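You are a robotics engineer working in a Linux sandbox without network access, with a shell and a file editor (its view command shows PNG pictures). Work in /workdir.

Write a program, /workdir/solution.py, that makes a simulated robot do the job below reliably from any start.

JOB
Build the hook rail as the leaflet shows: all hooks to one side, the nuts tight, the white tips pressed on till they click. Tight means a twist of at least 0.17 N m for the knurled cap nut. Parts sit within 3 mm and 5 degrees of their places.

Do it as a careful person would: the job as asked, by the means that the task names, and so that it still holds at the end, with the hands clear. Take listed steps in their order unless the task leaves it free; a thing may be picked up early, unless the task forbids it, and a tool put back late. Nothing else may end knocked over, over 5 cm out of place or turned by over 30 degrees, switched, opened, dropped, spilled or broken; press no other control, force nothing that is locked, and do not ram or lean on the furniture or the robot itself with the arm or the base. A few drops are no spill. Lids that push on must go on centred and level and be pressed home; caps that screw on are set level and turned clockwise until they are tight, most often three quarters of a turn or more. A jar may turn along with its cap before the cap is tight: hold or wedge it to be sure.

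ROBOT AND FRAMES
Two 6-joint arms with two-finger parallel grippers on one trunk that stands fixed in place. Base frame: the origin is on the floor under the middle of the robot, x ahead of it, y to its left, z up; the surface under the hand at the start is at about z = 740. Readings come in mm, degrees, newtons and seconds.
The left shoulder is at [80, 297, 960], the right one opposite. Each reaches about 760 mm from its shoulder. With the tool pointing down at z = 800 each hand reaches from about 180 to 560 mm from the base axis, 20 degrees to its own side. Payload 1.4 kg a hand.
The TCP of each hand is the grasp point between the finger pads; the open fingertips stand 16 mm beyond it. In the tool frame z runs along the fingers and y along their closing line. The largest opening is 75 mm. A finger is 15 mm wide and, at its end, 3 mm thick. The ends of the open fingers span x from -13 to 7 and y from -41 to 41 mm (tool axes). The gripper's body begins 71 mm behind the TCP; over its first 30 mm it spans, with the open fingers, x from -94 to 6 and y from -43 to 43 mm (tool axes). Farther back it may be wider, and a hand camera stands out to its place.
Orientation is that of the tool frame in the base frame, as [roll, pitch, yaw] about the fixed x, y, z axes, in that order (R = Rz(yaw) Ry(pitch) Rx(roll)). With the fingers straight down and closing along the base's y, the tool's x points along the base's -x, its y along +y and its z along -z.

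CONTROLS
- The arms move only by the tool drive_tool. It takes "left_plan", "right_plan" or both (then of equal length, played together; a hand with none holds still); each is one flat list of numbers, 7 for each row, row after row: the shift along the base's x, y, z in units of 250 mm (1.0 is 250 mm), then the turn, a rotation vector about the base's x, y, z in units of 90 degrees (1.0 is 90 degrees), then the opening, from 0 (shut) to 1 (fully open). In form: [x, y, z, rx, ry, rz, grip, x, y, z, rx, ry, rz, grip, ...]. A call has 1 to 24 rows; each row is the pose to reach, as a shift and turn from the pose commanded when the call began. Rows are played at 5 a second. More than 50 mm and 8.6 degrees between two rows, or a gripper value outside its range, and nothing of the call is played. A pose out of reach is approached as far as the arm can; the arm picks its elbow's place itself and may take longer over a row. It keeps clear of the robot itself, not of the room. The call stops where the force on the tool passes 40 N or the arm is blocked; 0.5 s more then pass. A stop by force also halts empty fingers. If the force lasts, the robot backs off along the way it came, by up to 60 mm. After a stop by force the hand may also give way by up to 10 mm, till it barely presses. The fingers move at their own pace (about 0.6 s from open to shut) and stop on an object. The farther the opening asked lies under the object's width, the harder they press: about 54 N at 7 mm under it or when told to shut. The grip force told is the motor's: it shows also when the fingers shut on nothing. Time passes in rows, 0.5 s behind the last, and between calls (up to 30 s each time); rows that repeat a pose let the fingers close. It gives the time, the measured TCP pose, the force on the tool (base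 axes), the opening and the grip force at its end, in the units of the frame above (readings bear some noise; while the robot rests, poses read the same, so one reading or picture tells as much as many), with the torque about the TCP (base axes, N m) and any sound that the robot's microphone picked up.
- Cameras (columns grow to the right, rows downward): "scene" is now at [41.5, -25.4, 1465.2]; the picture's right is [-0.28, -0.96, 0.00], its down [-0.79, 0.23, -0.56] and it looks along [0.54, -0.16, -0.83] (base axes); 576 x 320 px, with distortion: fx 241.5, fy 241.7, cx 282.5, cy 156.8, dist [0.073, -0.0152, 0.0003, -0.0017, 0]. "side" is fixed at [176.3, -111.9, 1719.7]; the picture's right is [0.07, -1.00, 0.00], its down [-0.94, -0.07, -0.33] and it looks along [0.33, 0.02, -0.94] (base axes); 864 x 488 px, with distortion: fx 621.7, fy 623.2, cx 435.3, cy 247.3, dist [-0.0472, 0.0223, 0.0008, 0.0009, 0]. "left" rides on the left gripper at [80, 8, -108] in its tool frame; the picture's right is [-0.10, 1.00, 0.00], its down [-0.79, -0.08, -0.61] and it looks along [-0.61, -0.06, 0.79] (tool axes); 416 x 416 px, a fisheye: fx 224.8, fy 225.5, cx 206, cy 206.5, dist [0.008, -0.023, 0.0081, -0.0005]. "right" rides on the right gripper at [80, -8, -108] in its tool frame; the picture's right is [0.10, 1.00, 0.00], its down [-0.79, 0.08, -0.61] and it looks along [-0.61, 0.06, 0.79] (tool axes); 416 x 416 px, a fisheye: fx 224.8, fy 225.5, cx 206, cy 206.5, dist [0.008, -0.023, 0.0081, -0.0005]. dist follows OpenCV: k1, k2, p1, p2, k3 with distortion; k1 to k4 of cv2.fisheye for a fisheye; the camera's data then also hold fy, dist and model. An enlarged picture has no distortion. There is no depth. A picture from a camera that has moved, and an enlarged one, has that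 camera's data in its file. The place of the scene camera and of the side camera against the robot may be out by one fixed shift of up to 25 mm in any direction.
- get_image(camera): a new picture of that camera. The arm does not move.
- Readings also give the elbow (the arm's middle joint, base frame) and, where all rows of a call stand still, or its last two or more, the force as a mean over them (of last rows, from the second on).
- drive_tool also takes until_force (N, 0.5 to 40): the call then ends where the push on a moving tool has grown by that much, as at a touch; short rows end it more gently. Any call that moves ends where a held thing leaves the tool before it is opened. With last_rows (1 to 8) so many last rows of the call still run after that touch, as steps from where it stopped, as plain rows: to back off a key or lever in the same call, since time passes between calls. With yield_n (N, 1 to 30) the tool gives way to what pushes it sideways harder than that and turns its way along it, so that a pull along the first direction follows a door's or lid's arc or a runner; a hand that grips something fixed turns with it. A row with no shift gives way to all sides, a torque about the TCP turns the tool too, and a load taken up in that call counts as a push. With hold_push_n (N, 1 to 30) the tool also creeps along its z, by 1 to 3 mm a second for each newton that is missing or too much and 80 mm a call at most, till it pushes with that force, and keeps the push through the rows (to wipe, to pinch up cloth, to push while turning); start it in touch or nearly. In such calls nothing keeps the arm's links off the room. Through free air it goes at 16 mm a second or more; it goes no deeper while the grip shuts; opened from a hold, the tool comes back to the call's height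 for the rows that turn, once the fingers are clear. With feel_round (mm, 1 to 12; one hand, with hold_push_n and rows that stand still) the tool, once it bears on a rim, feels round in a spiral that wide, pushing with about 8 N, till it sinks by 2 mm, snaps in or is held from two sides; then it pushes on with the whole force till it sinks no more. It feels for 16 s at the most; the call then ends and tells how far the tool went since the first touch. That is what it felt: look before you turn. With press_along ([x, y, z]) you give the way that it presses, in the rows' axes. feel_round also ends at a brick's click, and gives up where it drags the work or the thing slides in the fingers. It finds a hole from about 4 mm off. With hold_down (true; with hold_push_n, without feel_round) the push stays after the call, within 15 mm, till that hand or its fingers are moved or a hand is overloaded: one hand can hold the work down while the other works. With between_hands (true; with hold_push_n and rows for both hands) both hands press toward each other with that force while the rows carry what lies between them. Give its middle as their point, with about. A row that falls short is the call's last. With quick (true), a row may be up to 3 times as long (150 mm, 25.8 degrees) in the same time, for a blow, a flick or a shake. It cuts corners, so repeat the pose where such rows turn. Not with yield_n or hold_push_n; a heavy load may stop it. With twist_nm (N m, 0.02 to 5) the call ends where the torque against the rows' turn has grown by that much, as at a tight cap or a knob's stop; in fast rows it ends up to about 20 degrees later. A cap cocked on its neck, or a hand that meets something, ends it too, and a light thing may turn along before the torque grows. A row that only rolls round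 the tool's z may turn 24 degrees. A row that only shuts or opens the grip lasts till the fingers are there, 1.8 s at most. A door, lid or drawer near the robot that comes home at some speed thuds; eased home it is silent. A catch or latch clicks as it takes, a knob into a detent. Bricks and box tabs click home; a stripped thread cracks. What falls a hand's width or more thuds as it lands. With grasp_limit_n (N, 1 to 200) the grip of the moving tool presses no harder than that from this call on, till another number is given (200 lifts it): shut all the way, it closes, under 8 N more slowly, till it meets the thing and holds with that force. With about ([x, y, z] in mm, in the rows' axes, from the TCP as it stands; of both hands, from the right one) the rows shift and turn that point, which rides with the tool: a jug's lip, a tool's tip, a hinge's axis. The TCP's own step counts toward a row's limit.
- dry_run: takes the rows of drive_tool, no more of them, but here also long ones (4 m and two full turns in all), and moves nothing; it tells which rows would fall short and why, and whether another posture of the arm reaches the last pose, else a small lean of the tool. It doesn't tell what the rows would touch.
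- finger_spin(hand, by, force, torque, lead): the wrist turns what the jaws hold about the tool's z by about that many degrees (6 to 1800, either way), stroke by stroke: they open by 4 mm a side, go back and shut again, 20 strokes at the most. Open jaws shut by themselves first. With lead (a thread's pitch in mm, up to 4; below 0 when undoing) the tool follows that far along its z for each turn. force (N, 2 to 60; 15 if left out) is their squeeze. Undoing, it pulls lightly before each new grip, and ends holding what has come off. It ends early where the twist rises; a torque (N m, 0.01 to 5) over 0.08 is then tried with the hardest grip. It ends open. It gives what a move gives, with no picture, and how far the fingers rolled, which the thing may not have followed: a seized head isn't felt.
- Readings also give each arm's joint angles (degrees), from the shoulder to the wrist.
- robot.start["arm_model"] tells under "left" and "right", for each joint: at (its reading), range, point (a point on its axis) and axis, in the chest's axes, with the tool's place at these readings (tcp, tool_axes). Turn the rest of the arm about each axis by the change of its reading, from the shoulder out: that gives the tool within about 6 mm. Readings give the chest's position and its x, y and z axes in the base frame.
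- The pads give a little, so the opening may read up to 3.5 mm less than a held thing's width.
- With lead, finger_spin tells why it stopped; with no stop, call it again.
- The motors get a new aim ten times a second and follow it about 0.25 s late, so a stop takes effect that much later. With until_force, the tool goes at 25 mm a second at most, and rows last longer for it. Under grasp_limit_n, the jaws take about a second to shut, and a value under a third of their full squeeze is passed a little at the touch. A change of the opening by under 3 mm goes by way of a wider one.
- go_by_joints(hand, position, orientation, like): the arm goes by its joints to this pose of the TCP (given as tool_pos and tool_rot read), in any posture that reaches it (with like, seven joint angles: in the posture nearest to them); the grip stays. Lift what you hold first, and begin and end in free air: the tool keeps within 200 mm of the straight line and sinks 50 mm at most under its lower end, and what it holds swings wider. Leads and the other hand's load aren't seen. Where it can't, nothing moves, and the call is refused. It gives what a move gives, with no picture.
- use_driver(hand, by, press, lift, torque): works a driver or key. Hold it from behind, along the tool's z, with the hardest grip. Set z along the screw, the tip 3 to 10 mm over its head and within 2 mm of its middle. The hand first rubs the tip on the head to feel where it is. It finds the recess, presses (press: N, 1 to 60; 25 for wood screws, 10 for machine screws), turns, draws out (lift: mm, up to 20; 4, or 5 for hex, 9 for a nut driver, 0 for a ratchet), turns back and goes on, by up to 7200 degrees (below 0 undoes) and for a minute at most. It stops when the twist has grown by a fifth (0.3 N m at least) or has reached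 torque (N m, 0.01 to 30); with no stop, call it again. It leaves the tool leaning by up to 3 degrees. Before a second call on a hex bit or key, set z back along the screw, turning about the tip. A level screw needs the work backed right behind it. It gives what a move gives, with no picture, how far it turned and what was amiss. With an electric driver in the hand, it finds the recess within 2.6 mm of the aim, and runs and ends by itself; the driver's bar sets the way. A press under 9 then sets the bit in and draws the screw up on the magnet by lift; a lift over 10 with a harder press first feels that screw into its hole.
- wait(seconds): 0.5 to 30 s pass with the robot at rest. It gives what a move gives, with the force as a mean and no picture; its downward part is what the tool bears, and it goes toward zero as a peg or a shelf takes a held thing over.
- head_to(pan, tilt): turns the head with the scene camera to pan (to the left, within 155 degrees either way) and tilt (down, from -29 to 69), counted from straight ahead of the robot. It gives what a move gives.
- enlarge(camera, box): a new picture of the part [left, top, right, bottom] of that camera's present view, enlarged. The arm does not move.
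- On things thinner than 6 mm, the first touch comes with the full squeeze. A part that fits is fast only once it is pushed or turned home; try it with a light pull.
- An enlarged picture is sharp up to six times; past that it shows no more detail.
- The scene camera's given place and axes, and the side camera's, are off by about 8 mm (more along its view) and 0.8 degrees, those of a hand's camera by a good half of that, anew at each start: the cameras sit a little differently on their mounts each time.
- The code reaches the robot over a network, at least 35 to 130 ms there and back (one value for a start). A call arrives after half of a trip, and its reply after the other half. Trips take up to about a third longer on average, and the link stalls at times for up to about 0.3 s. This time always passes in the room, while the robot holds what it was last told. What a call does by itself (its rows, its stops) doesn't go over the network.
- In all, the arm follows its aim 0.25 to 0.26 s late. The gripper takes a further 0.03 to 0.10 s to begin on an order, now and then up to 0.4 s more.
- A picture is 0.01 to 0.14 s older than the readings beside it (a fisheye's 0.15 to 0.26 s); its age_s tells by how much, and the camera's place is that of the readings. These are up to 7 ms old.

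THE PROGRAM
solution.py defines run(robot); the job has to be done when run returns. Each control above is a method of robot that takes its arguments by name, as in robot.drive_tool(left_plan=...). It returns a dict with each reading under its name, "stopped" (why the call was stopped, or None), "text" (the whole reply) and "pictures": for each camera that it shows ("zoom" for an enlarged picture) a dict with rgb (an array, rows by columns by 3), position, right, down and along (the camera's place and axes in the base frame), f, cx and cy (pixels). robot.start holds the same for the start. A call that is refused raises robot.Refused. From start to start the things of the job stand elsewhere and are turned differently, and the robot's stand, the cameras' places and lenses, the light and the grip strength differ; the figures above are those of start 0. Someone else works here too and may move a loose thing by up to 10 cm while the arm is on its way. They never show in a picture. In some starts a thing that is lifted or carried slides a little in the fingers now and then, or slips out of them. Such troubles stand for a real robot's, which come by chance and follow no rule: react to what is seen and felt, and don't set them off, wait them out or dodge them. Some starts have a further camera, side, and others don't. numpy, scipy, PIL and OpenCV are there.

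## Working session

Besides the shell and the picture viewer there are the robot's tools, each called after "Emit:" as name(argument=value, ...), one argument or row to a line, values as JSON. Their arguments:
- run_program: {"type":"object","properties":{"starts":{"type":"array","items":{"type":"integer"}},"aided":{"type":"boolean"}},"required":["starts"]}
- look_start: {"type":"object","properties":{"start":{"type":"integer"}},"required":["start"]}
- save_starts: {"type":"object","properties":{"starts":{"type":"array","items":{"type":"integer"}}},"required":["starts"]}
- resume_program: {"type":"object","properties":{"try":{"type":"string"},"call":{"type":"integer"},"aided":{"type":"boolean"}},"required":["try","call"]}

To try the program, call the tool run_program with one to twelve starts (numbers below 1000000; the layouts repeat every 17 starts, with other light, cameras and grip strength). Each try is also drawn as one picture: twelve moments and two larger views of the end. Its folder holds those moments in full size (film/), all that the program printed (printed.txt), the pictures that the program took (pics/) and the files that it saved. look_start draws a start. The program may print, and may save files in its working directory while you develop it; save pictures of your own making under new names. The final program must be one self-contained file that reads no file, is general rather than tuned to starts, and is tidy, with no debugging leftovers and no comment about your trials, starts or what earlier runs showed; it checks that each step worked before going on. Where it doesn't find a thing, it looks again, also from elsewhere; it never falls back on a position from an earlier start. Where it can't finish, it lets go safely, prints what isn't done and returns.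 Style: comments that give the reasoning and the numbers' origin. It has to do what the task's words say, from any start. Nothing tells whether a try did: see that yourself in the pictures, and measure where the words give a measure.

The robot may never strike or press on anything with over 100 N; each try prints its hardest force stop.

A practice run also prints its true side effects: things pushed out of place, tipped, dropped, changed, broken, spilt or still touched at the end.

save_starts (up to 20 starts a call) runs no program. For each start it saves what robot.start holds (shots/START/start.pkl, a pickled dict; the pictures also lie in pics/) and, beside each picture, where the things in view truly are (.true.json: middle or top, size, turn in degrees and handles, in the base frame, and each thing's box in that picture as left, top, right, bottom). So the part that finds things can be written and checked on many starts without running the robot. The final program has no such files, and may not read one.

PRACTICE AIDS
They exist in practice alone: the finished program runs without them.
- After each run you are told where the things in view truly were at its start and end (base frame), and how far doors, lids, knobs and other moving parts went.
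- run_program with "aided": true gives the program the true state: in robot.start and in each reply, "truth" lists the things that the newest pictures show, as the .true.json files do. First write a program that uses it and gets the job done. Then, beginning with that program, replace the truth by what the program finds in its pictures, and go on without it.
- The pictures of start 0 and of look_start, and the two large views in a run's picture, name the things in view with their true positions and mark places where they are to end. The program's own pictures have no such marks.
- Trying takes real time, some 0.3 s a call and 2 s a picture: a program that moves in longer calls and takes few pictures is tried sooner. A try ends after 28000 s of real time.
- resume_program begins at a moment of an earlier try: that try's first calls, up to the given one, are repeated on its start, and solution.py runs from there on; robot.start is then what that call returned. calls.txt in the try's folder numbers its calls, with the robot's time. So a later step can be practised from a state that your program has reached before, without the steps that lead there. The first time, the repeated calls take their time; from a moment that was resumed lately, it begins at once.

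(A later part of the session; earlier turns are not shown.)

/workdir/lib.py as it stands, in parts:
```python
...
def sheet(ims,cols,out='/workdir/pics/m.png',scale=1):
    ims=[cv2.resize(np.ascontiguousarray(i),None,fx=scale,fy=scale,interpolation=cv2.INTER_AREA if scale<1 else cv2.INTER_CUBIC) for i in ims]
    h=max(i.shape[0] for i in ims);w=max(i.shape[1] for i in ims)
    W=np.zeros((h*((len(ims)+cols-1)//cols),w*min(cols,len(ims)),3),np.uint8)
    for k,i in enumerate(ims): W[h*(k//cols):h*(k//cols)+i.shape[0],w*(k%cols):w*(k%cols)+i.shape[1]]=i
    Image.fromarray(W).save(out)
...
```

```bash
cd /workdir && cat src/70_build.py src/80_run.py
```

```text
# ---------------------------------------------------------------- building the rail

# The leaflet's steps after the plate, and how high over the table each part's foot ends up.
SEAT_HEIGHTS = dict(spacer=8.0, bar=24.0, hook=26.0, nut=42.0, tip=56.0)
# How far each slides down its stud or prong before it has to be turned or pressed, if at all.
SLIDES = dict(spacer=48.0, bar=32.0, hook=26.0, nut=6.5, tip=4.5)
# Where to try next if it doesn't slip on, along and across the line of sight. The chamfers
# catch from about 1.2 mm, and along that line the camera errs most.
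PECKS = [(0, 0), (1.5, 0), (-1.5, 0), (0, 1.5), (0, -1.5), (3, 0), (-3, 0),
         (1.7, 1.7), (-1.7, -1.7), (1.7, -1.7), (-1.7, 1.7)]
PITCH, NUT_TRAVEL = 1.25, 7.5    # of the M8 studs, and from the thread's start down to the hook
NUT_TURN = NUT_TRAVEL / PITCH * 360
SNUG, TIGHT = 0.20, 0.24     # N m; the job asks for 0.17, and the pads slip at about 0.3
TURNING_OPENING = 38.0
ATTEMPTS = 8


def seats(kind):
    """Where the parts of a kind belong, in the plate's frame. The prongs point to the robot."""
    lift = UP * SEAT_HEIGHTS[kind]
    if kind == "bar":
        return [Thing(kind, lift)]
    return [Thing(kind, place + lift - PRONG * (kind == "tip"), turn(2, 180)) for place in STUD_PLACES]


def sunk(turned):
    """How far down a nut is after that many degrees."""
    return min(turned, NUT_TURN) / 360 * PITCH


class Job(Hands):
    hand = None              # the arm that fits the present part
    turned = None            # how far the newest nut has been turned, as long as it is not tight

    # -- onto its stud or prong

    def find_pin(self, kind, top):
        """Where the hand's camera sees the top of the stud or prong that is expected
        at `top`; for the bar, the middle between the studs' tops. Gives the rail's yaw too."""
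        arm, spot, spread = self.hand, UP * STUD_TOP, [2, 2, 1.5, 0.1, 0.1]
        cover = [arm.load.carried_by(*arm.pose)]
        if kind == "bar":
            # The inner stud on the camera's side gives the place, and the plate's long edge the yaw.
            place = min(STUD_PLACES[1:3], key=lambda place: norm(self.plate.world(place) - arm.lens.pos))
            stud = self.look(arm, Thing("stud", top - spot + self.plate.axes @ place), 13, spread + [0], cover=cover)
            slab = Thing("plate", stud.pos - self.plate.axes @ place, self.plate.axes, SHAPES["plate"][:1])
            view = arm.close_view(stud.pos, 45)
            cover += self.fitted + [arm.fingers_in(view)]
            slab = best_fit(view, slab, 3, [2, 0, 0, 0, 0, 1.5], (-2, -1, 0, 1, 2), cover)
            log("  slab", slab.pos - stud.pos + self.plate.axes @ place, slab.yaw - self.plate.yaw, slab.match)
            show(view, [slab], "slab", cover)
            found = self.plate.at(stud.pos - slab.axes @ place, slab.axes)
            found.match = stud.match
        elif kind in ("nut", "tip"):
            # Among so much chrome a short pin is easily mistaken, so its hook is found first.
            hook = min((part for part in self.fitted if part.kind == "hook"), key=lambda part: norm(part.pos - top))
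            spot = UP * (STUD_TOP - SEAT_HEIGHTS["hook"]) if kind == "nut" else PRONG + UP * PRONG_TOP
            pin = Lathe([(4, HUB_TOP), (4, spot[2] - 1.6), (2.9, spot[2])]) if kind == "nut" else HOOK_ARM[0]
            solids = hook.solids + ([pin] if kind == "nut" else cap_nut(UP * HUB_TOP))
            view = arm.close_view(hook.skin if kind == "tip" else [top, top - 30 * UP], 17 if kind == "tip" else 26)
            cover.append(arm.fingers_in(view))
            whole = best_fit(view, Thing("hook", hook.pos, hook.axes, solids), 13, spread + [2], (-2, 0, 2), cover)
            found = best_fit(view, Thing("pin", whole.pos, whole.axes, [pin]), 1.5, [1, 1, 1, 0, 0, 0], cover=cover)
            log("  hook", whole.pos - hook.pos, whole.match, found.pos - whole.pos)
            show(view, [whole, found], "pin", cover)
        else:
            found = self.look(arm, Thing("stud", top - spot, self.plate.axes), 13, spread + [0], cover=cover)
        log("pin", found.world(spot) - top, found.match)
        if found.match < 0.3:
            raise Setback("the place for a %s is not in sight" % kind)
        self.track_plate(top, found.world(spot))
        return found.world(spot), found.yaw

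    def track_plate(self, expected, seen):
        """The plate slides easily. Share a miss at one point out between a shift (3 mm are
        likely) and a turn (1.5 degrees), allowing 1.5 mm for the sighting itself."""
        rates = np.c_[np.eye(2), np.radians(np.cross(UP, expected - self.plate.pos))[:2]]
        likely = np.diag([3.0, 3.0, 1.5]) ** 2
        doubt = rates @ likely @ rates.T + 1.5 ** 2 * np.eye(2)
        change = likely @ rates.T @ np.linalg.solve(doubt, (seen - expected)[:2])
        self.move_plate(self.plate.at(self.plate.pos + change * [1, 1, 0], turn(2, change[2]) @ self.plate.axes))

    def line_up(self, seat, place):
        """Find out how the load lies to its stud or prong. Gives the hand's pose at which
        the load's hole is right on the top of it."""
        arm, kind = self.hand, seat.kind
        mouth = UP * 4 * (kind == "hook")          # a hook's lips hang 4 mm under its saddle
        height = SEAT_HEIGHTS["hook"] + PRONG_TOP if kind == "tip" else STUD_TOP
        top = self.plate.world(seat.pos * [1, 1, 0] + UP * height)
        meeting = lambda: holding(arm.load, place.at(top - mouth))
        pos, axes = meeting()
        across = unit(axes[:, 1] * [1, 1, 0])
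        across *= np.sign(across @ (arm.base - pos))
        if kind in ROUND:
            # The pin has to show under the near side of the load.
            to_camera = pos + 18 * UP + axes @ arm.mount[0] - top
            hidden = HOLDS[kind][0] / 2 + 7 - 18 * norm(to_camera[:2]) / to_camera[2]
            hover = pos + 18 * UP - max(hidden, 0) * unit(to_camera * [1, 1, 0]), axes
        else:
            # Bar and hook hide the stud, so they look from beside it, and past the prong of a hook that is held askew.
            hovers = [(pos + 18 * UP + across * mm, axes) for mm in ((40,) if kind == "bar" else (34, 46, 58, -34))]
            sight = lambda pose: np.linspace(top - 9 * UP, pose[0] + axes @ arm.mount[0], 80)
            hover = next((pose for pose in hovers if arm.load.carried_by(*pose).gap(sight(pose)).min() > 5
                          and arm.slack(*pose) > 3), hovers[0])
        self.travel(arm, hover)
        arm.settle(*hover)
        seen = self.check_load(arm)
        top, yaw = self.find_pin(kind, top)
        if kind == "bar":
            place = place.at(place.pos, turn(2, yaw))
        else:
            if kind == "hook":
                place = self.on_plate(seat)
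            # One picture leaves open how far away the load is. Resting its rim on the
            # top tells its height, and with that its place along the line of sight.
            pos, axes = meeting()
            arm.move(pos + across * (5.5 if kind == "tip" else 7) + 8 * UP, axes, step=15.0)
            for _ in range(3):
                if not arm.lower(16):
                    raise Setback("a %s met nothing where its place was seen" % kind)
                rise = top[2] - arm.load.carried_by(*arm.pose).world(mouth)[2]
                log("touch", rise, arm.force)
                if rise > -3.5:          # no picture errs by more; then the joints' friction has passed for a touch
                    break
            arm.load = raised(seen, rise).seen_from(*seen.view.tool)
            arm.move(arm.goal[0] + 6 * UP)
        return meeting()

    def slip_on(self, kind, meeting):
        """Lower the load as far as it slides. Rubbing about for the hole would only drag
        the plate along, so after a miss the hand lifts and tries beside."""
        arm, (pos, axes) = self.hand, meeting
        along, across = flat(heading(axes[:, 0]) + 180), unit(axes[:, 1] * [1, 1, 0])
        depth = lambda: pos[2] - arm.pose[0][2]
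        # Depths read up to 4 mm short after a long slide, 2 mm after a short one. A hook on its lips is 4 mm high.
        enough = SLIDES[kind] - dict(spacer=6.0, bar=4.5).get(kind, 2.5)
        # The bar has to meet four studs at once, and its ends may hang some mm low.
        rise, swings = (9, (0, 0.6, -0.6)) if kind == "bar" else (5, (0,))
        for swing, (ahead, aside) in itertools.product(swings, PECKS):
            over, axes = pos + ahead * along + aside * across + rise * UP, turn(2, swing) @ meeting[1]
            arm.settle(over, axes)
            arm.lower(rise + SLIDES[kind] + 6, 6)
            log("peck", ahead, aside, "depth", depth(), (arm.pose[0] - pos)[:2], arm.force)
            if depth() > min(5, enough):
                break
            arm.move(arm.goal[0] * [1, 1, 0] + UP * over[2])
        else:
            raise Setback("a %s would not go on" % kind)
        # A hole that leans on its stud catches at the ledge under the thread, and a hook's
        # lips on the bar's edges. A shake frees it.
        rock = dict(hook=2.8, bar=0.4).get(kind, 0)
        for attempt in range(3 if kind == "spacer" else 9):
            if depth() > enough:
                return
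            here = arm.goal[0] + 2 * UP
            shake = [(here + flat(120.0 * k + 90 * attempt) * 2.5 * 0.8 ** k, turn(2, 2 * (-0.7) ** k) @ axes)
                     for k in range(7)]
            end = here + flat(100.0 * attempt) * 0.8 * (attempt > 0), turn(2, rock * (0, 1, -1)[attempt % 3]) @ axes
            arm.play(shake + [end])
            arm.lower(SLIDES[kind] - depth() + 4, 9)
            log("shake", depth(), (arm.pose[0] - pos)[:2], arm.force)
        if depth() < enough and kind == "spacer":
            enough -= self.let_slide()
            log("slid", depth(), enough, arm.force)
        if depth() < enough:
            raise Setback("a %s sticks on its way down" % kind)

    def let_slide(self):
        """Lifting a wedged spacer would take the plate along. So it is let go, to right itself and slide home,
        and the fingertips follow either side of the stud to feel its top. Gives how far over their grip that is."""
        arm, top = self.hand, SEAT_HEIGHTS["bar"] - SEAT_HEIGHTS["spacer"] - HOLDS["spacer"][1]
        arm.load = None
        arm.grip(arm.hold.opening)
        arm.move(arm.goal[0] + (top + 3) * UP, step=8.0)
        arm.grip(13)                     # between the stud's 8 mm and the spacer's 20
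        arm.feel_toward(arm.goal[0] - (SLIDES["spacer"] + 3) * UP)
        return top

    # -- nuts and tips

    def spanner(self, nut):
        """The grip, and the first and last yaw, for long clockwise strokes round this nut.
        A far one needs a tilted hand; the roll joint allows 102 degrees to either side."""
        arm, best = self.hand, (None, 0, 0)
        yaws = heading(nut.pos - arm.base) + np.linspace(102, -102, 25)
        things = self.things()
        for grip in [Grip("nut", tilt) for tilt in range(0, 45, 5)]:
            poses = [grip.on(nut.at(nut.pos - NUT_TRAVEL * UP, turn(2, yaw))) for yaw in yaws]
            first = None
            for yaw, pose in zip(yaws, poses):
                if arm.slack(pose[0] + 10 * UP, pose[1]) > 4 and arm.clearance([pose], TURNING_OPENING, things) > 2:
                    first = yaw if first is None else first
                    if first - yaw > best[1] - best[2] + 10 * (grip is not best[0]):
                        best = grip, first, yaw
                else:
                    first = None
            if best[1] - best[2] > 190:
                break
        return best

    def regrip(self):
        """Take hold of the nut that a setback has left on its stud."""
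        seated = self.fitted[-1]
        nut = seated.at(seated.pos + UP * (NUT_TRAVEL - sunk(self.turned)))
        plan = self.transfer(self.hand, nut, [(0, nut)], grips("nut", 44))
        if not plan:
            raise Setback("there is no room to turn a nut")
        try:
            self.grasp(self.hand, *plan[:2], seated)
        except Gone:
            self.fitted, self.turned = self.fitted[:-1], None
            raise

    def screw(self):
        """Turn the nut that the hand holds on its stud until it is tight."""
        arm, self.turned = self.hand, self.turned or 0.0
        nut = Thing("nut", arm.load.carried_by(*arm.goal).pos + sunk(self.turned) * UP)
        arm.load, tilt, stops = None, arm.hold.tilt, 0
        grip, first, last = self.spanner(nut)
        if first - last < 30:
            raise Setback("there is no room to turn a nut")
        log("spanner", grip.tilt, first - last)
        yaw = lambda: (first + last) / 2 + wrap(heading(arm.pose[1][:, 1]) - 90 - (first + last) / 2)
        at = lambda yaw, down, tilt=grip.tilt: Grip("nut", tilt).on(nut.at(nut.pos - down * UP, turn(2, yaw)))
        for _ in range(int((NUT_TURN + 500) / (first - last)) + 6):
            start = (first + last) / 2 + 10 if stops % 2 else first
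            arm.grip(TURNING_OPENING)
            count = int(max(abs(start - yaw()) / 22, abs(grip.tilt - tilt) / 8)) + 2
            back = [at(y, sunk(self.turned), t) for y, t in np.linspace((yaw(), tilt), (start, grip.tilt), count)[1:]]
            if min(arm.slack(*pose) for pose in back) < 2 or arm.clearance(back, TURNING_OPENING, self.things()) < 0.5:
                # The first grip may lie outside the strokes' range; then the way leads over the nut.
                log("over the nut")
                self.release(arm, TURNING_OPENING)
                self.travel(arm, drawn_back(back[-1], HOVER))
                arm.settle(*drawn_back(back[-1], 24))
                stopped = arm.move(*back[-1], step=4.0, until_force=12)
            else:
                stopped = arm.play(back + back[-1:], quick=True)
            if stopped:
                raise Setback("the hand was stopped beside a nut")
            arm.grip(0)
            tilt = grip.tilt
            if abs(arm.width + PAD_GIVE - grip.width) > 3.2:
                raise Setback("the fingers missed a nut")
            if stops % 2:
                # A slow pull with a fresh grip proves it. Leaning on it keeps the plate from turning too.
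                why = arm.play([at(start - a, sunk(self.turned) + 2.5) for a in np.arange(0, 23, 2.0)], twist_nm=TIGHT)
            else:
                quick = self.turned + start - last < NUT_TURN - 250
                angles = np.linspace(0, start - last, int((start - last - 1) / (17 if quick else 8.5)) + 2)[1:]
                why = arm.play([at(start - a, sunk(self.turned + a)) for a in angles], twist_nm=SNUG, quick=bool(quick))
            self.turned += start - yaw()
            log("stroke", round(self.turned), arm.width, arm.force, arm.pose[0][2] - at(0, sunk(self.turned))[0][2], why and why[14:60])
            resisted = bool(why and "torque" in why)
            if resisted and stops % 2 and self.turned > NUT_TURN - 400:
                self.turned = None
                return
            stops += resisted or stops % 2
        raise Setback("a nut does not get tight as it should")

    def press(self, meeting):
        """Push the tip home. It snaps at about 9 N, 9 mm down, and at 14 N the rail would
        begin to tip over its front edge; hence the small steps."""
        arm = self.hand
        depth = lambda: meeting[0][2] - arm.pose[0][2]
        for _ in range(12):
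            arm.move(arm.goal[0] - 1.5 * UP)
            log("press", depth(), arm.pose[0][2] - arm.goal[0][2], arm.force, arm.clicked)
            if arm.force[2] > (8 if arm.clicked else 15) or arm.clicked and depth() > 12:
                break
        arm.move(arm.pose[0])
        if not arm.clicked:
            raise Setback("a tip does not click")

    # -- the whole job

    def fit(self, seat):
        kind = seat.kind
        if self.turned is None:
            self.hand, place = self.fetch(seat)
            meeting = self.line_up(seat, place)
            self.hand.clicked = False
            self.slip_on(kind, meeting)
            if kind == "tip":
                self.press(meeting)
            self.fitted.append(self.on_plate(seat))
        else:
            self.regrip()
        if kind == "nut":
            self.screw()
        self.release(self.hand, self.hand.hold.opening)

    def clear_hands(self):
        for arm in (self.right, self.left):
            if arm.load:
                self.put_back(arm)
            elif arm.goal[0][2] < TABLE + 100:
                self.release(arm, max(arm.width + 14, arm.opening))

    def persist(self, step, *arguments):
        """Do the step. After a setback, get the hands clear, look at the table anew and try again."""
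        self.failures, used = [], 0
        while True:
            try:
                if used:
                    self.clear_hands()
                    self.survey()
                return step(*arguments)
            except (Setback, self.robot.Refused) as trouble:
                log("SETBACK", trouble, self.right.reply["time_s"])
                used += getattr(trouble, "attempts", 1)
                if used >= ATTEMPTS:
                    raise
                print("Looking again, because %s." % trouble)

    def calibrate_both(self):
        for arm in (self.right, self.left):
            self.persist(self.calibrate, arm)

    def build(self):
        self.persist(lambda: self.plate or self.survey())
        self.calibrate_both()
        save_state(self, "cal")
        with contextlib.suppress(Setback):       # what is left there may yet be reached later
            self.persist(self.clear_board)
        self.persist(self.clear_hands)
        for kind in SEAT_HEIGHTS:
            for seat in seats(kind):
                try:
                    self.persist(self.fit, seat)
                except Setback as trouble:
                    # So many setbacks may come from the calibration. It can be done anew until nuts hide the studs.
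                    if isinstance(trouble, Missing) or self.wanted("nut") < len(STUD_PLACES):
                        raise
                    self.persist(self.clear_hands)
                    self.calibrate_both()
                    self.persist(self.fit, seat)
            save_state(self, kind)

    def lacking(self):
        items = ["%d x %s" % (self.wanted(kind), kind) for kind in SEAT_HEIGHTS if self.wanted(kind)]
        return ", ".join(["the last nut's tightening"] * (self.turned is not None) + items)

    def withdraw(self):
        """Lay down what a hand still holds, and take the hands away from the work."""
        for step in (self.clear_hands, lambda: self.park(self.right), lambda: self.park(self.left)):
            with contextlib.suppress(Setback, self.robot.Refused):
                step()


def run(robot):
    job = Job(robot)
    try:
        job.build()
        print("The hook rail is built.")
    except (Setback, robot.Refused) as trouble:
        print("Not done, because %s. The rail still lacks: %s." % (trouble, job.lacking()))
    finally:
        job.withdraw()
```

```bash
cd /workdir && grep -n "sweep\|examine\|found\|survey\|STATE\|cleared" runs/040_start146/log.txt | cut -c1-400; ls runs/040_start146 | tail -n 40; ls runs/040_start146/pics | tail -n 30; cat dev/00_log.py; cat lib.py | head -60
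```

```text
1:survey 9.80 bar 457 -144, hook 443 -378, hook 383 -446, hook 279 -268, hook 267 -483, nut 510 238, nut 423 196, nut 240 61, nut 237 11, spacer 437 71, spacer 348 193, spacer 280 -142, spacer 243 -64, tip 505 -370, tip 315 138, tip 295 -91, doubtful hook 804 -486, [ 367.5 -167.7  740. ]
60:STATE cal 114.80 call 112 {'drive_tool': [61, 117.69999999999997], 'head_to': [1, 1.5], 'get_image': [3, 3.7], 'enlarge': [47, 38.39999999999997]}
61:== examine hook [ 804.3 -501.6  740. ] None 114.80
65:== sweep [ 210. -300.  740.] right [('tip', array([ 156., -235.,  740.])), ('nut', array([ 127., -328.,  740.]))]
70:== examine tip [ 156.3 -235.   740. ] right 206.40
71:  found 0 [] [] []
72:== examine nut [ 126.6 -327.6  740. ] None 206.40
75:== sweep [210. -80. 740.] right [('tip', array([ 157., -234.,  740.]))]
80:== examine tip [ 156.6 -233.7  740. ] right 227.90
81:  found 0 [] [] []
85:== sweep [210. 140. 740.] left []
88:== sweep [210. 360. 740.] left []
92:== sweep [ 210. -520.  740.] right [('hook', array([ 102., -405.,  740.])), ('nut', array([ 125., -564.,  740.]))]
93:== examine hook [  86.7 -404.8  740. ] None 259.40
98:== examine nut [ 124.8 -564.4  740. ] right 271.70
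99:  found 0 [] [] []
102:== sweep [ 210. -300.  740.] right [('tip', array([ 156., -235.,  740.])), ('hook', array([ 146., -242.,  740.])), ('nut', array([ 126., -313.,  740.])), ('nut', array([ 125., -160.,  740.]))]
107:== examine tip [ 156.5 -234.9  740. ] right 295.00
108:  found 0 [] [] []
109:== examine nut [ 126.2 -313.2  740. ] None 295.00
110:== examine nut [ 125.4 -160.4  740. ] None 295.00
113:== sweep [210. -80. 740.] right [('tip', array([ 157., -234.,  740.]))]
118:== examine tip [ 156.5 -233.6  740. ] right 318.60
119:  found 0 [] [] []
123:== sweep [210. 140. 740.] left []
126:== sweep [210. 360. 740.] left []
130:== sweep [ 210. -520.  740.] right []
131:cleared 16 352.80
v044_id.jpg
v044_id.pkl
v045_map.jpg
v045_map.pkl
v046_map.jpg
v046_map.pkl
v047_map.jpg
v047_map.pkl
v048_id.jpg
v048_id.pkl
v049_id.jpg
v049_id.pkl
v050_map.jpg
v050_map.pkl
v051_id.jpg
v051_id.pkl
v052_id.jpg
v052_id.pkl
v053_map.jpg
v053_map.pkl
v054_id.jpg
v054_id.pkl
v055_id.jpg
v055_id.pkl
v056_map.jpg
v056_map.pkl
v057_map.jpg
v057_map.pkl
v058_map.jpg
v058_map.pkl
v059_spacer.jpg
v059_spacer.pkl
v060_spacer.jpg
v060_spacer.pkl
v061_spacer.jpg
v061_spacer.pkl
v062_spacer.jpg
v062_spacer.pkl
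v063_stud.jpg
v063_stud.pkl
181_zoom.json
181_zoom.png
184_right.json
184_right.png
188_zoom.json
188_zoom.png
191_zoom.json
191_zoom.png
195_right.json
195_right.png
198_zoom.json
198_zoom.png
202_zoom.json
202_zoom.png
207_left.json
207_left.png
211_left.json
211_left.png
216_right.json
216_right.png
220_zoom.json
220_zoom.png
223_zoom.json
223_zoom.png
227_zoom.json
227_zoom.png
230_zoom.json
230_zoom.png
231_zoom.json
231_zoom.png


_log=[None,0,None]
def log(*a):
    if _log[0] is None: _log[0]=open('log.txt','w')
    f=lambda x: np.array2string(x,precision=1,suppress_small=True,max_line_width=300) if isinstance(x,np.ndarray) else '%.2f'%x if isinstance(x,float) else str(x)
    _log[0].write(' '.join(map(f,a))+'\n');_log[0].flush()
def log_stop(arm,stopped):
    if "asked" not in stopped: log("STOP", arm.side, stopped, arm.pose[0], arm.force)
def show(view,things,name,cover=()):
    import pickle
    im=(255*(np.clip(view.rgb,0,255)/255.)**.7).astype(np.uint8)
    for t in things:
        for x,y in outline(view,t,1.,cover)[1]: im[int(round(y)),int(round(x))]=(255,0,0)
    cv2.putText(im,'%d %s '%(_log[1],name)+' '.join('%.2f'%t.match for t in things),(3,14),0,.5,(0,255,255),1)
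    cv2.imwrite('v%03d_%s.jpg'%(_log[1],name),im[...,::-1],[1,92])
    if name=='map': view=copy.copy(view);view.rgb=np.clip(view.rgb,0,255).astype(np.uint8)
    pickle.dump((dict(view.__dict__),[(t.kind,t.pos,t.axes) for t in things],[(t.kind,t.pos,t.axes,getattr(t,'opening',None)) for t in cover]),open('v%03d_%s.pkl'%(_log[1],name),'wb'))
    _log[1]+=1
def save_state(J,name):
    import pickle
    T=lambda t:(t.kind,t.pos,t.axes)
    d=dict(plate=T(J.plate),loose=[T(t) for t in J.loose],doubtful=[T(t) for t in J.doubtful],fitted=[T(t) for t in J.fitted],head_error=J.head_error,start=J.robot.start,
        arms={a.side:dict(errors=a.errors,mount=a.mount,aim=a.aim,opening=a.opening,sightings=a.sightings,read=a.read,width=a.width,reply={k:v for k,v in a.reply.items() if k!='pictures'}) for a in (J.right,J.left)},
        blocks=[(b.pos,b.axes,[s.corners for s in b.solids]) for b in J.blocks],leaflet=J.leaflet and (J.leaflet.pos,J.leaflet.axes,J.leaflet.solids[0].corners),map=(J.map.grey,dict(J.map.view.__dict__,rgb=J.map.view.rgb.astype(np.uint8))))
    if hasattr(J,'last'):
        g=J.last[0];d['last']=((g.hold,g.tilt,g.turned,g.roll),T(J.last[1]),T(J.last[2]))
    pickle.dump(d,open(name+'.pkl','wb'));log('STATE',name,J.right.reply['time_s'],'call',J.robot.n,J.robot.T)
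def load_state(robot,f):
    import pickle
    d=pickle.load(open(f,'rb'));robot=Timed(robot);robot.start=d['start'];J=Job(robot)
    J.plate=Thing(*d['plate']);J.loose=[Thing(*t) for t in d['loose']];J.fitted=[Thing(*t) for t in d['fitted']];J.head_error=d['head_error']
    for a in (J.right,J.left): a.__dict__.update(d['arms'][a.side]);a.errors=np.r_[a.errors,0,0,1.9][:18]
    J.blocks=[Thing('rest',p,a,[Hull(c) for c in cs]) for p,a,cs in d.get('blocks',[])]
    J.leaflet=d['leaflet'] and Thing('leaflet',*d['leaflet'][:2],[Hull(d['leaflet'][2])])
    J.map=Survey.__new__(Survey);J.map.grey=d['map'][0];J.map.view=View.__new__(View);J.map.view.__dict__.update(d['map'][1])
    if 'last' in d: J.last=Grip(*d['last'][0]),Thing(*d['last'][1]),Thing(*d['last'][2])
    return J
class Timed:
    def __init__(s,r): s.__dict__.update(r=r,T={},n=0)
    def __setattr__(s,k,v): s.__dict__[k]=v
    def __getattr__(s,k):
        import time
        f=getattr(s.r,k)
        if k in ('start','Refused'): return f
        def g(**a):
            t=time.time();r=f(**a);e=s.T.setdefault(k,[0,0]);e[0]+=1;e[1]+=round(time.time()-t,1);s.n+=1;return r
        return g
import glob,pickle,json,sys
for f in sorted(glob.glob('/workdir/src/*.py')): exec(compile(open(f).read(),f,'exec'))
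from PIL import Image
class Fake:
    def __init__(s,start): s.start=start
def load_pic(png):
    d=json.load(open(png[:-4]+'.json'));d['rgb']=np.array(Image.open(png).convert('RGB'));return d
def sheet(ims,cols,out='/workdir/pics/m.png',scale=1):
    ims=[cv2.resize(np.ascontiguousarray(i),None,fx=scale,fy=scale,interpolation=cv2.INTER_AREA if scale<1 else cv2.INTER_CUBIC) for i in ims]
    h=max(i.shape[0] for i in ims);w=max(i.shape[1] for i in ims)
    W=np.zeros((h*((len(ims)+cols-1)//cols),w*min(cols,len(ims)),3),np.uint8)
    for k,i in enumerate(ims): W[h*(k//cols):h*(k//cols)+i.shape[0],w*(k%cols):w*(k%cols)+i.shape[1]]=i
    Image.fromarray(W).save(out)
def draw(view,things,cover=(),gamma=.7,text='',step=.8,up=1):
    im=(255*(view.rgb/255.)**gamma).astype(np.uint8)
    if up!=1: im=cv2.resize(im,None,fx=up,fy=up,interpolation=cv2.INTER_CUBIC)
    for t in things:
        for x,y in (outline(view,t,step,cover)[1]+.5)*up-.5:
            im[int(round(y)),int(round(x))]=(255,0,0)
    cv2.putText(im,text,(3,14),0,.45,(0,255,255),1)
    return im
np.set_printoptions(linewidth=200,suppress=True)
def tune(D,shape,p0,steps,rounds=3):
    """D: [views, thing, spread, cover]; joint Gauss-Newton by coordinate probing"""
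    p=np.array(p0,float);steps=np.array(steps,float)
    def ev(p,keep=False):
        S=shape(p);c=0
        for e in D:
            r=refine(e[0],Thing(e[1].kind,e[1].pos,e[1].axes,S),e[2],cover=e[3]);c+=getattr(r,'soft',0)
            if keep: e[1]=r
        return c/len(D)
    for k in range(rounds):
        ev(p,True);c0=ev(p)
        for i in range(len(p)):
            for sg in (1,-1):
                moved=False
                while True:
                    q=p.copy();q[i]+=sg*steps[i];c=ev(q)
                    if c<=c0: break
                    p,c0,moved=q,c,True
                if moved: break
        print(k,p.round(2),round(c0,4),flush=True);steps*=.55
    ev(p,True)
    return p
def log(*a): pass
def show(*a,**k): pass
def load_view(f):
    d,th,cov=pickle.load(open(f,'rb'));v=View.__new__(View);v.__dict__.update(d)
    return v,[Thing(*t) for t in th if t[0] in SHAPES],cov
```

```bash
cd /workdir && cat src/30_survey.py; grep -n "def vantage" -A45 src/50_plan.py
```

```text
# ---------------------------------------------------------------- the survey

# The stretch of table that either arm can reach, in tiles that the head camera enlarges.
TILE_XS = ((120, 360), (340, 580), (560, 820))
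TILE_YS = ((-700, -310), (-340, 50), (20, 410))
MAP_GRAIN = 0.7          # mm to a pixel of the map, about what the tiles resolve
BAR_LIES = TABLE + 14    # on its two blocks


def warmth(rgb):
    """Red over blue: 0.5 to 0.8 on the table's wood in any light, near 0 on the parts."""
    return np.log((rgb[..., 0] + 8.0) / (rgb[..., 2] + 8.0))


def patches(mask, least):
    """The mask's connected patches of at least that many square mm, as pixel lists."""
    _, labels, stats, _ = cv2.connectedComponentsWithStats(mask.astype(np.uint8))
    return [np.argwhere(labels[y:y + h, x:x + w] == i)[:, ::-1] + (x, y)
            for i, (x, y, w, h, area) in enumerate(stats) if i and area * MAP_GRAIN ** 2 >= least]


def extent(patch):
    """Its length and breadth in mm."""
    return 4 * MAP_GRAIN * np.linalg.svd(patch - patch.mean(0), compute_uv=False) / np.sqrt(len(patch))


def morph(mask, operation, size):
    disc = cv2.getStructuringElement(cv2.MORPH_ELLIPSE, (int(size / MAP_GRAIN) | 1,) * 2)
    return cv2.morphologyEx(mask.astype(np.uint8), operation, disc) > 0


class Survey:
    """Pictures taken from one place, joined into a map that looks straight down
    on the table between two corners."""

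    def __init__(self, tiles, low=(TILE_XS[0][0], TILE_YS[0][0]), high=(TILE_XS[-1][1], TILE_YS[-1][1])):
        eye = tiles[0].pos
        x, y = np.meshgrid(*(np.arange(far, near, -MAP_GRAIN) for far, near in zip(high, low)), indexing="ij")
        ground = np.stack([x, y, np.full(x.shape, TABLE)], -1)
        rgb, best = np.zeros(ground.shape, np.float32), np.zeros(x.shape)
        for tile in tiles:
            px = tile.pixels(ground).astype(np.float32)
            inside = np.minimum(px, tile.size - 1 - px).min(-1) * tile.shows(px)
            # Each picture has an exposure of its own; its wood is brought to one level.
            wood = tile.rgb[warmth(tile.rgb) > 0.35]
            gain = 130 / np.median(wood[:, 1]) if len(wood) > 2000 else 1.0
            rgb[inside > best] = gain * cv2.remap(tile.rgb, px, None, cv2.INTER_LINEAR)[inside > best]
            best = np.maximum(best, inside)
        self.view = View(dict(rgb=rgb, position=eye, right=[0, -1, 0], down=[-1, 0, 0], along=[0, 0, -1],
                              f=(eye[2] - TABLE) / MAP_GRAIN, cx=(high[1] - eye[1]) / MAP_GRAIN,
                              cy=(high[0] - eye[0]) / MAP_GRAIN))
        soft = cv2.GaussianBlur(rgb, (0, 0), 1.0)
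        warm = warmth(soft)
        self.grey = warm < 0.6 * np.median(warm[warm > 0.35])
        # Brightness as a share of the wood's nearby, which evens out the shadows.
        around = lambda a: cv2.blur((a * ~self.grey).astype(np.float32), (120, 120)) + 1e-3 * a.mean()
        self.light = soft[..., 1] / (around(soft[..., 1]) / around(np.ones(x.shape)))

    def ground(self, px, height):
        """The points at this height that these pixels show."""
        offset = (np.asarray(px, float) - self.view.centre) / self.view.focal * (self.view.pos[2] - height)
        return np.concatenate([self.view.pos[:2] - offset[..., ::-1], 0 * offset[..., :1] + height], -1)

    def strip(self, kind, width, height):
        """The plate or the bar: a black strip, 340 mm long and about this wide."""
        for patch in patches(morph(self.grey & (self.light < 0.95), cv2.MORPH_OPEN, 7), 0.6 * 340 * width):
            points = self.ground(patch, height + 4)
            _, _, (along, across, _) = np.linalg.svd(points - points.mean(0), full_matrices=False)
            sizes = np.sqrt(12) * (points @ np.c_[along, across]).std(0)
            if abs(sizes[0] - 340) < 30 and abs(sizes[1] - width) < 12:
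                guess = Thing(kind, points.mean(0) - 4 * UP, turn(2, wrap(heading(across), 180)))
                view = self.view.crop(guess.world(STUD_PLACES), 100)
                # Its length tells how far away it is: the camera's height may be 30 mm off.
                px = self.view.pixels(guess.pos)
                trials = [search(view, guess.at(self.ground(px, height + rise)), 5, step=3)
                          for rise in range(-36, 37, 6)]
                return refine([view], max(trials, key=lambda trial: trial.match), [3, 3, 6, 0, 0, 1], step=2)
        return None

    def fallen_bar(self, near, things):
        """The bar within 170 mm of that place, leaning on these things in whatever way, or None."""
        view, fits = self.view.crop(near.skin, 260), []
        for roll in range(-45, 135, 15):
            guess = Thing("fallen bar", near.pos * [1, 1, 0] + (TABLE + 10) * UP, near.axes @ turn(1, roll))
            fits += [refine([view], search(view, rough, 3, (-0.5, 0, 0.5), step=2), [3, 3, 5, 2, 8, 1], step=1.5)
                     for rough in candidates(view, guess, 170, range(-24, 25), 1.4, 4.0)]
        # The plate's edges alone match up to 0.7. The bar lies as low along the line of sight
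        # as it can, and a roll that would leave it high in the air is the less likely.
        best, best_score = None, 0.7
        for fit in sorted(fits, key=lambda fit: -fit.match):
            for height in np.arange(TABLE - 3, TABLE + 60, 0.5):
                bar = fit.at(self.ground(self.view.pixels(fit.pos), height))
                rise = bar.skin[:, 2].min() - TABLE
                if fit.match - 0.005 * max(rise, 0) <= best_score:
                    break
                gaps = (min(bar.gap(thing.skin).min(), thing.gap(bar.skin).min()) for thing in things)
                if rise > -0.3 and all(gap > -1.5 for gap in gaps):
                    best, best_score = bar, fit.match - 0.005 * max(rise, 0)
        log("fallen bar", best and best.pos, best and Rotation.from_matrix(best.axes).as_euler("ZXY", degrees=True), best_score)
        show(view, [best] if best else [], "fallen")
        return best

    def leaflet(self):
        """The leaflet on its stand, from the straight foot of the large white patch."""
        for patch in patches(morph(self.grey & (self.light > 1.05), cv2.MORPH_OPEN, 10), 8000):
            lowest = np.zeros(self.view.size[0])
            np.maximum.at(lowest, patch[:, 0], patch[:, 1])
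            foot = self.ground(np.c_[np.arange(len(lowest)), lowest][lowest > 20], TABLE)
            lines = [(angle, foot @ flat(angle)) for angle in np.arange(-25.0, 25.0, 0.5)]
            angle, ahead = max(lines, key=lambda line: (line[1] < line[1].min() + 5).sum())
            ends = (foot @ flat(angle + 90))[ahead < ahead.min() + 5]
            if np.ptp(ends) > 250 and ahead.min() > 400:
                # It is 425 mm wide and 270 mm high, and its top leans back by 150 mm.
                wedge = Hull([(x, y, z) for x, z in ((0, 0), (145, 270), (170, 270), (170, 0))
                              for y in (ends.min() - 3, ends.max() + 3)])
                return Thing("leaflet", flat(angle) * ahead.min() + UP * TABLE, turn(2, angle), [wedge])
        return None

    def specks(self):
        """What is neither wood nor wide. The parts are under 26 mm wide; the room's things are wider."""
        wide = morph(morph(morph(self.grey, cv2.MORPH_CLOSE, 2), cv2.MORPH_OPEN, 27), cv2.MORPH_DILATE, 3)
        return self.grey & ~wide

    def overlay(self, mask, thing, reach, turns=(0,)):
        """The thing, shifted and turned so that it covers the most of this mask.
        Its `match` is the share of it that lies on the mask."""
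        view = self.view.crop(thing.pos, int((reach + 70) / MAP_GRAIN))
        left, top = np.round(self.view.centre - view.centre).astype(int)
        half = int(reach / MAP_GRAIN)
        mask = np.pad(mask[top:top + view.size[1], left:left + view.size[0]], half).astype(np.float32)
        best = None
        for angle in turns:
            trial = thing.at(thing.pos, turn(2, angle) @ thing.axes)
            shape = silhouette(view, [trial]).astype(np.float32)
            # Blurred, it settles in the middle of a patch that is smaller than itself.
            shares = cv2.matchTemplate(mask, cv2.GaussianBlur(shape, (0, 0), 2), cv2.TM_CCORR) / max(shape.sum(), 1)
            _, share, _, where = cv2.minMaxLoc(shares)
            if best is None or share * shape.sum() > best[0]:
                best = share * shape.sum(), share, trial, np.array(where) - half
        _, share, trial, shift = best
        found = trial.at(self.ground(self.view.pixels(trial.pos) + shift, trial.pos[2]))
        found.match = share
        return found

    def blobs(self, known):
        """The patches that may be parts, leaving out what these known things show."""
        left = morph(self.specks & ~silhouette(self.view, known, int(3 / MAP_GRAIN)), cv2.MORPH_OPEN, 2.5)
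        return [patch for patch in patches(morph(left, cv2.MORPH_CLOSE, 4), 100)
                if extent(patch)[0] < 120 and extent(patch)[1] > 8]

    def part(self, patch):
        """The upright part that this patch is likeliest to be."""
        # What stands out from the wood is a part's top: black on a spacer, about as
        # bright as the wood on a chrome nut, and half as bright again on a tip.
        light = np.percentile(self.light[patch[:, 1], patch[:, 0]], 75)
        hook = extent(patch)[0] > 42 and len(patch) * MAP_GRAIN ** 2 > 500
        kinds = (["hook"] if hook else ["spacer"] if light < 0.55 else ["tip"] if light > 1.45
                 else ["nut"] if light < 1.1 else ["nut", "tip"])
        pos = self.ground(patch.mean(0), TABLE + 12) - 12 * UP
        view = self.view.crop(pos, 130 if hook else 60)
        fits = [refine([view], search(view, Thing(kind, pos), 22 if hook else 8, range(0, 360, 5) if hook else (0,)),
                       [2, 2, 0, 0, 0, 4 * hook]) for kind in kinds]
        return max(fits, key=lambda fit: fit.match + (light - 1.3) * (fit.kind == "tip"))

    def recognise(self, patch, views, covers):
        """The part, in whatever rest, that this patch is, or None. The map is made from
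        the first of these close pictures; `covers` lists what hides things in each."""
        mask = np.zeros(self.grey.shape, bool)
        mask[patch[:, 1], patch[:, 0]] = True
        best, best_score = None, 0
        # A lying part looks much alike from both ends, so each half of a turn gets a trial of its own.
        for kind, yaw in [(kind, yaw) for kind in PART_KINDS for yaw in (0, 180)[:1 if kind in ROUND else 2]]:
            guess = Thing(kind, self.ground(patch.mean(0), TABLE + 12) - 12 * UP, turn(2, yaw))
            if guess.sort == "hook":
                guess, reach, turns = self.overlay(mask, guess, 35, range(0, 180, 6)), 4, range(-6, 7, 2)
            else:
                reach, turns = max(extent(patch)[0] / 2 - 5, 9), (0,) if kind in ROUND else range(0, 180, 6)
            spread = np.array([2, 2, 1.5, 0, 0, 4 * (kind not in ROUND)])
            fits = [best_fit(views[0], guess, reach, spread, turns, covers[0])]
            if fits[0].match < 0.15:
                continue
            fits.append(best_fit(views[1], fits[0], 3, spread / 2, cover=covers[1]))
            match = (fits[0].match + fits[1].match) / 2
            # Chrome is full of edges, on which a small outline matches by chance up to 0.65.
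            # Below that it also has to account for the whole patch.
            explained = 1 if match > 0.68 else silhouette(self.view, fits[:1], 2)[mask].mean()
            # As a share of the wood's brightness, black reads about 0.3, chrome 0.8 and white 1.4.
            # Gloss and shade shift these, so a wrong brightness only counts against a kind.
            light = np.median(self.light[silhouette(self.view, fits[:1])])
            darkest, brightest = dict(spacer=(0, 0.45), tip=(1.1, 9)).get(guess.sort, (0.55, 1.15))
            score = match * explained * max(1 - max(darkest - light, light - brightest, 0), 0.3)
            score *= 0.8 if kind in ("upturned nut", "upturned tip") else 1
            log("    ", kind, match, explained, light)
            if score > max(best_score, 0.23 if guess.sort == "hook" else 0.33):
                best, best_score = crossing(fits, TABLE), score
        return best

    def room(self):
        wood = ~morph(self.grey, cv2.MORPH_OPEN, 27) & self.view.rgb.any(-1)
        return cv2.distanceTransform(np.pad(wood, 1).astype(np.uint8), cv2.DIST_L2, 3)[1:-1, 1:-1] * MAP_GRAIN

    def bare(self, points):
        """For each point on the table, how many mm of bare wood lie all round it."""
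        px = np.clip(np.round(self.view.pixels(points)).astype(int), 0, self.view.size - 1)
        return self.room[px[..., 1], px[..., 0]]

    def follow(self, plate, cover):
        """The plate, with these parts on it, near where it was."""
        view = self.view.crop(plate.skin, 220)
        guess = plate.at(plate.pos * [1, 1, 0] + TABLE * UP)
        fits = [refine([view], rough, [3, 3, 0, 0, 0, 1], 2, cover)
                for rough in [guess] + candidates(view, guess, 110, range(-12, 13, 2), 2.0, 4.0, cover)]
        return max(fits, key=lambda fit: fit.match)
249:    def vantage(self, arm, point, height, aside, side=0):
250-        """Two poses, that far to either side, from which the open hand looks down on this point
251-        of the table from about that high, if it can `side` degrees round it; None if there are none."""
252-        things, screens = self.things(), (BODY.at(arm.base - arm.told_base), self.leaflet)
253-        ways = itertools.product(TILTS, range(-90, 91, 30), (0, 40, 80))
254-        for tilt, swing, ahead in sorted(ways, key=lambda way: abs(way[0]) + abs(way[1] - side) / 2 + way[2] / 4):
255-            axes = attitude(heading(point - arm.base) + swing, tilt)
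256-            pos = point - (height + FINGERTIP) * axes[:, 2] - ahead * axes[:, 0]
257-            poses = [(pos + mm * axes[:, 1], axes) for mm in (aside, -aside)]
258-            sight = np.linspace(point + 15 * UP, [pos + axes @ arm.mount[0] for pos, _ in poses], 30)
259-            if (min(arm.slack(*pose) for pose in poses) > 4 and pos[2] > TABLE + 55
260-                    and arm.clearance(poses, FULL_OPENING, things) > 15
261-                    and all(thing.gap(sight).min() > 8 for thing in screens if thing)):
262-                return poses
263-        return None
264-
265-    def route(self, arm, target):
266-        """Poses from the hand's aim to the target: up, clear of the board, across and down."""
267-        def in_the_open(pose, height, pull):
268-            pos, axes = drawn_back(pose, max(TABLE + height - pose[0][2], 0))
269-            inward = unit((arm.base - pos) * [1, 1, 0])
270-            above = next((pos + mm * inward for mm in range(0, 200, 10) if arm.slack(pos + mm * inward, axes) > 4), pos)
271-            pos = above + inward * min(pull, max(norm((above - arm.base)[:2]) - 380, 0))
272-            if abs(pos[1]) < 520 and pos[2] < 1000:          # by the board
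273-                pos[0] = max(pos[0], 300)
274-            pos = next((end for end in np.linspace(pos, above, 11) if arm.slack(end, axes) > 4), above)
275-            return (above, axes), (pos, axes)
276-
277-        def safety(poses):
278-            slack = min(arm.slack(*pose) for pose in poses)
279-            return min(arm.clearance(poses, arm.opening, things, arm.load), 10 + 10 * slack)
280-
281-        things, routes = self.things(), []
282-        detours = (70, 0), (115, 0), (115, 70), (170, 70), (170, 200), (280, 200)
283-        for (height, pull), across in itertools.product(detours, (arm.arc, arm.swing)):
284-            corners = [arm.goal, *in_the_open(arm.goal, height, pull), *in_the_open(target, height, pull)[::-1], target]
285-            poses = []
286-            for leg, (origin, end) in enumerate(zip(corners, corners[1:])):
287-                if leg == 2:
288-                    poses += across(origin, end)
289-                elif norm(end[0] - origin[0]) > 1:
290-                    poses += arm.line(*end, step=25.0, origin=origin)
291-            routes.append((safety(poses[:-1] or poses), poses))
292-            if routes[-1][0] > 10:
293-                break
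294-        best, poses = max(routes, key=lambda route: route[0])
```

```bash
cd /workdir && ls runs/040_start146/*.jpg | sed -n 38,60p && python3 - <<'E'
from lib import *
d='runs/040_start146/'
import glob
fs=sorted(glob.glob(d+'v04[2-9]*.jpg')+glob.glob(d+'v05[0-5]*.jpg'))
ims=[cv2.resize(np.array(Image.open(f)),(380,380)) for f in fs]
sheet(ims[:12],4)
E
```

```text
runs/040_start146/v037_stud.jpg
runs/040_start146/v038_stud.jpg
runs/040_start146/v039_map.jpg
runs/040_start146/v040_id.jpg
runs/040_start146/v041_id.jpg
runs/040_start146/v042_map.jpg
runs/040_start146/v043_id.jpg
runs/040_start146/v044_id.jpg
runs/040_start146/v045_map.jpg
runs/040_start146/v046_map.jpg
runs/040_start146/v047_map.jpg
runs/040_start146/v048_id.jpg
runs/040_start146/v049_id.jpg
runs/040_start146/v050_map.jpg
runs/040_start146/v051_id.jpg
runs/040_start146/v052_id.jpg
runs/040_start146/v053_map.jpg
runs/040_start146/v054_id.jpg
runs/040_start146/v055_id.jpg
runs/040_start146/v056_map.jpg
runs/040_start146/v057_map.jpg
runs/040_start146/v058_map.jpg
runs/040_start146/v059_spacer.jpg
```

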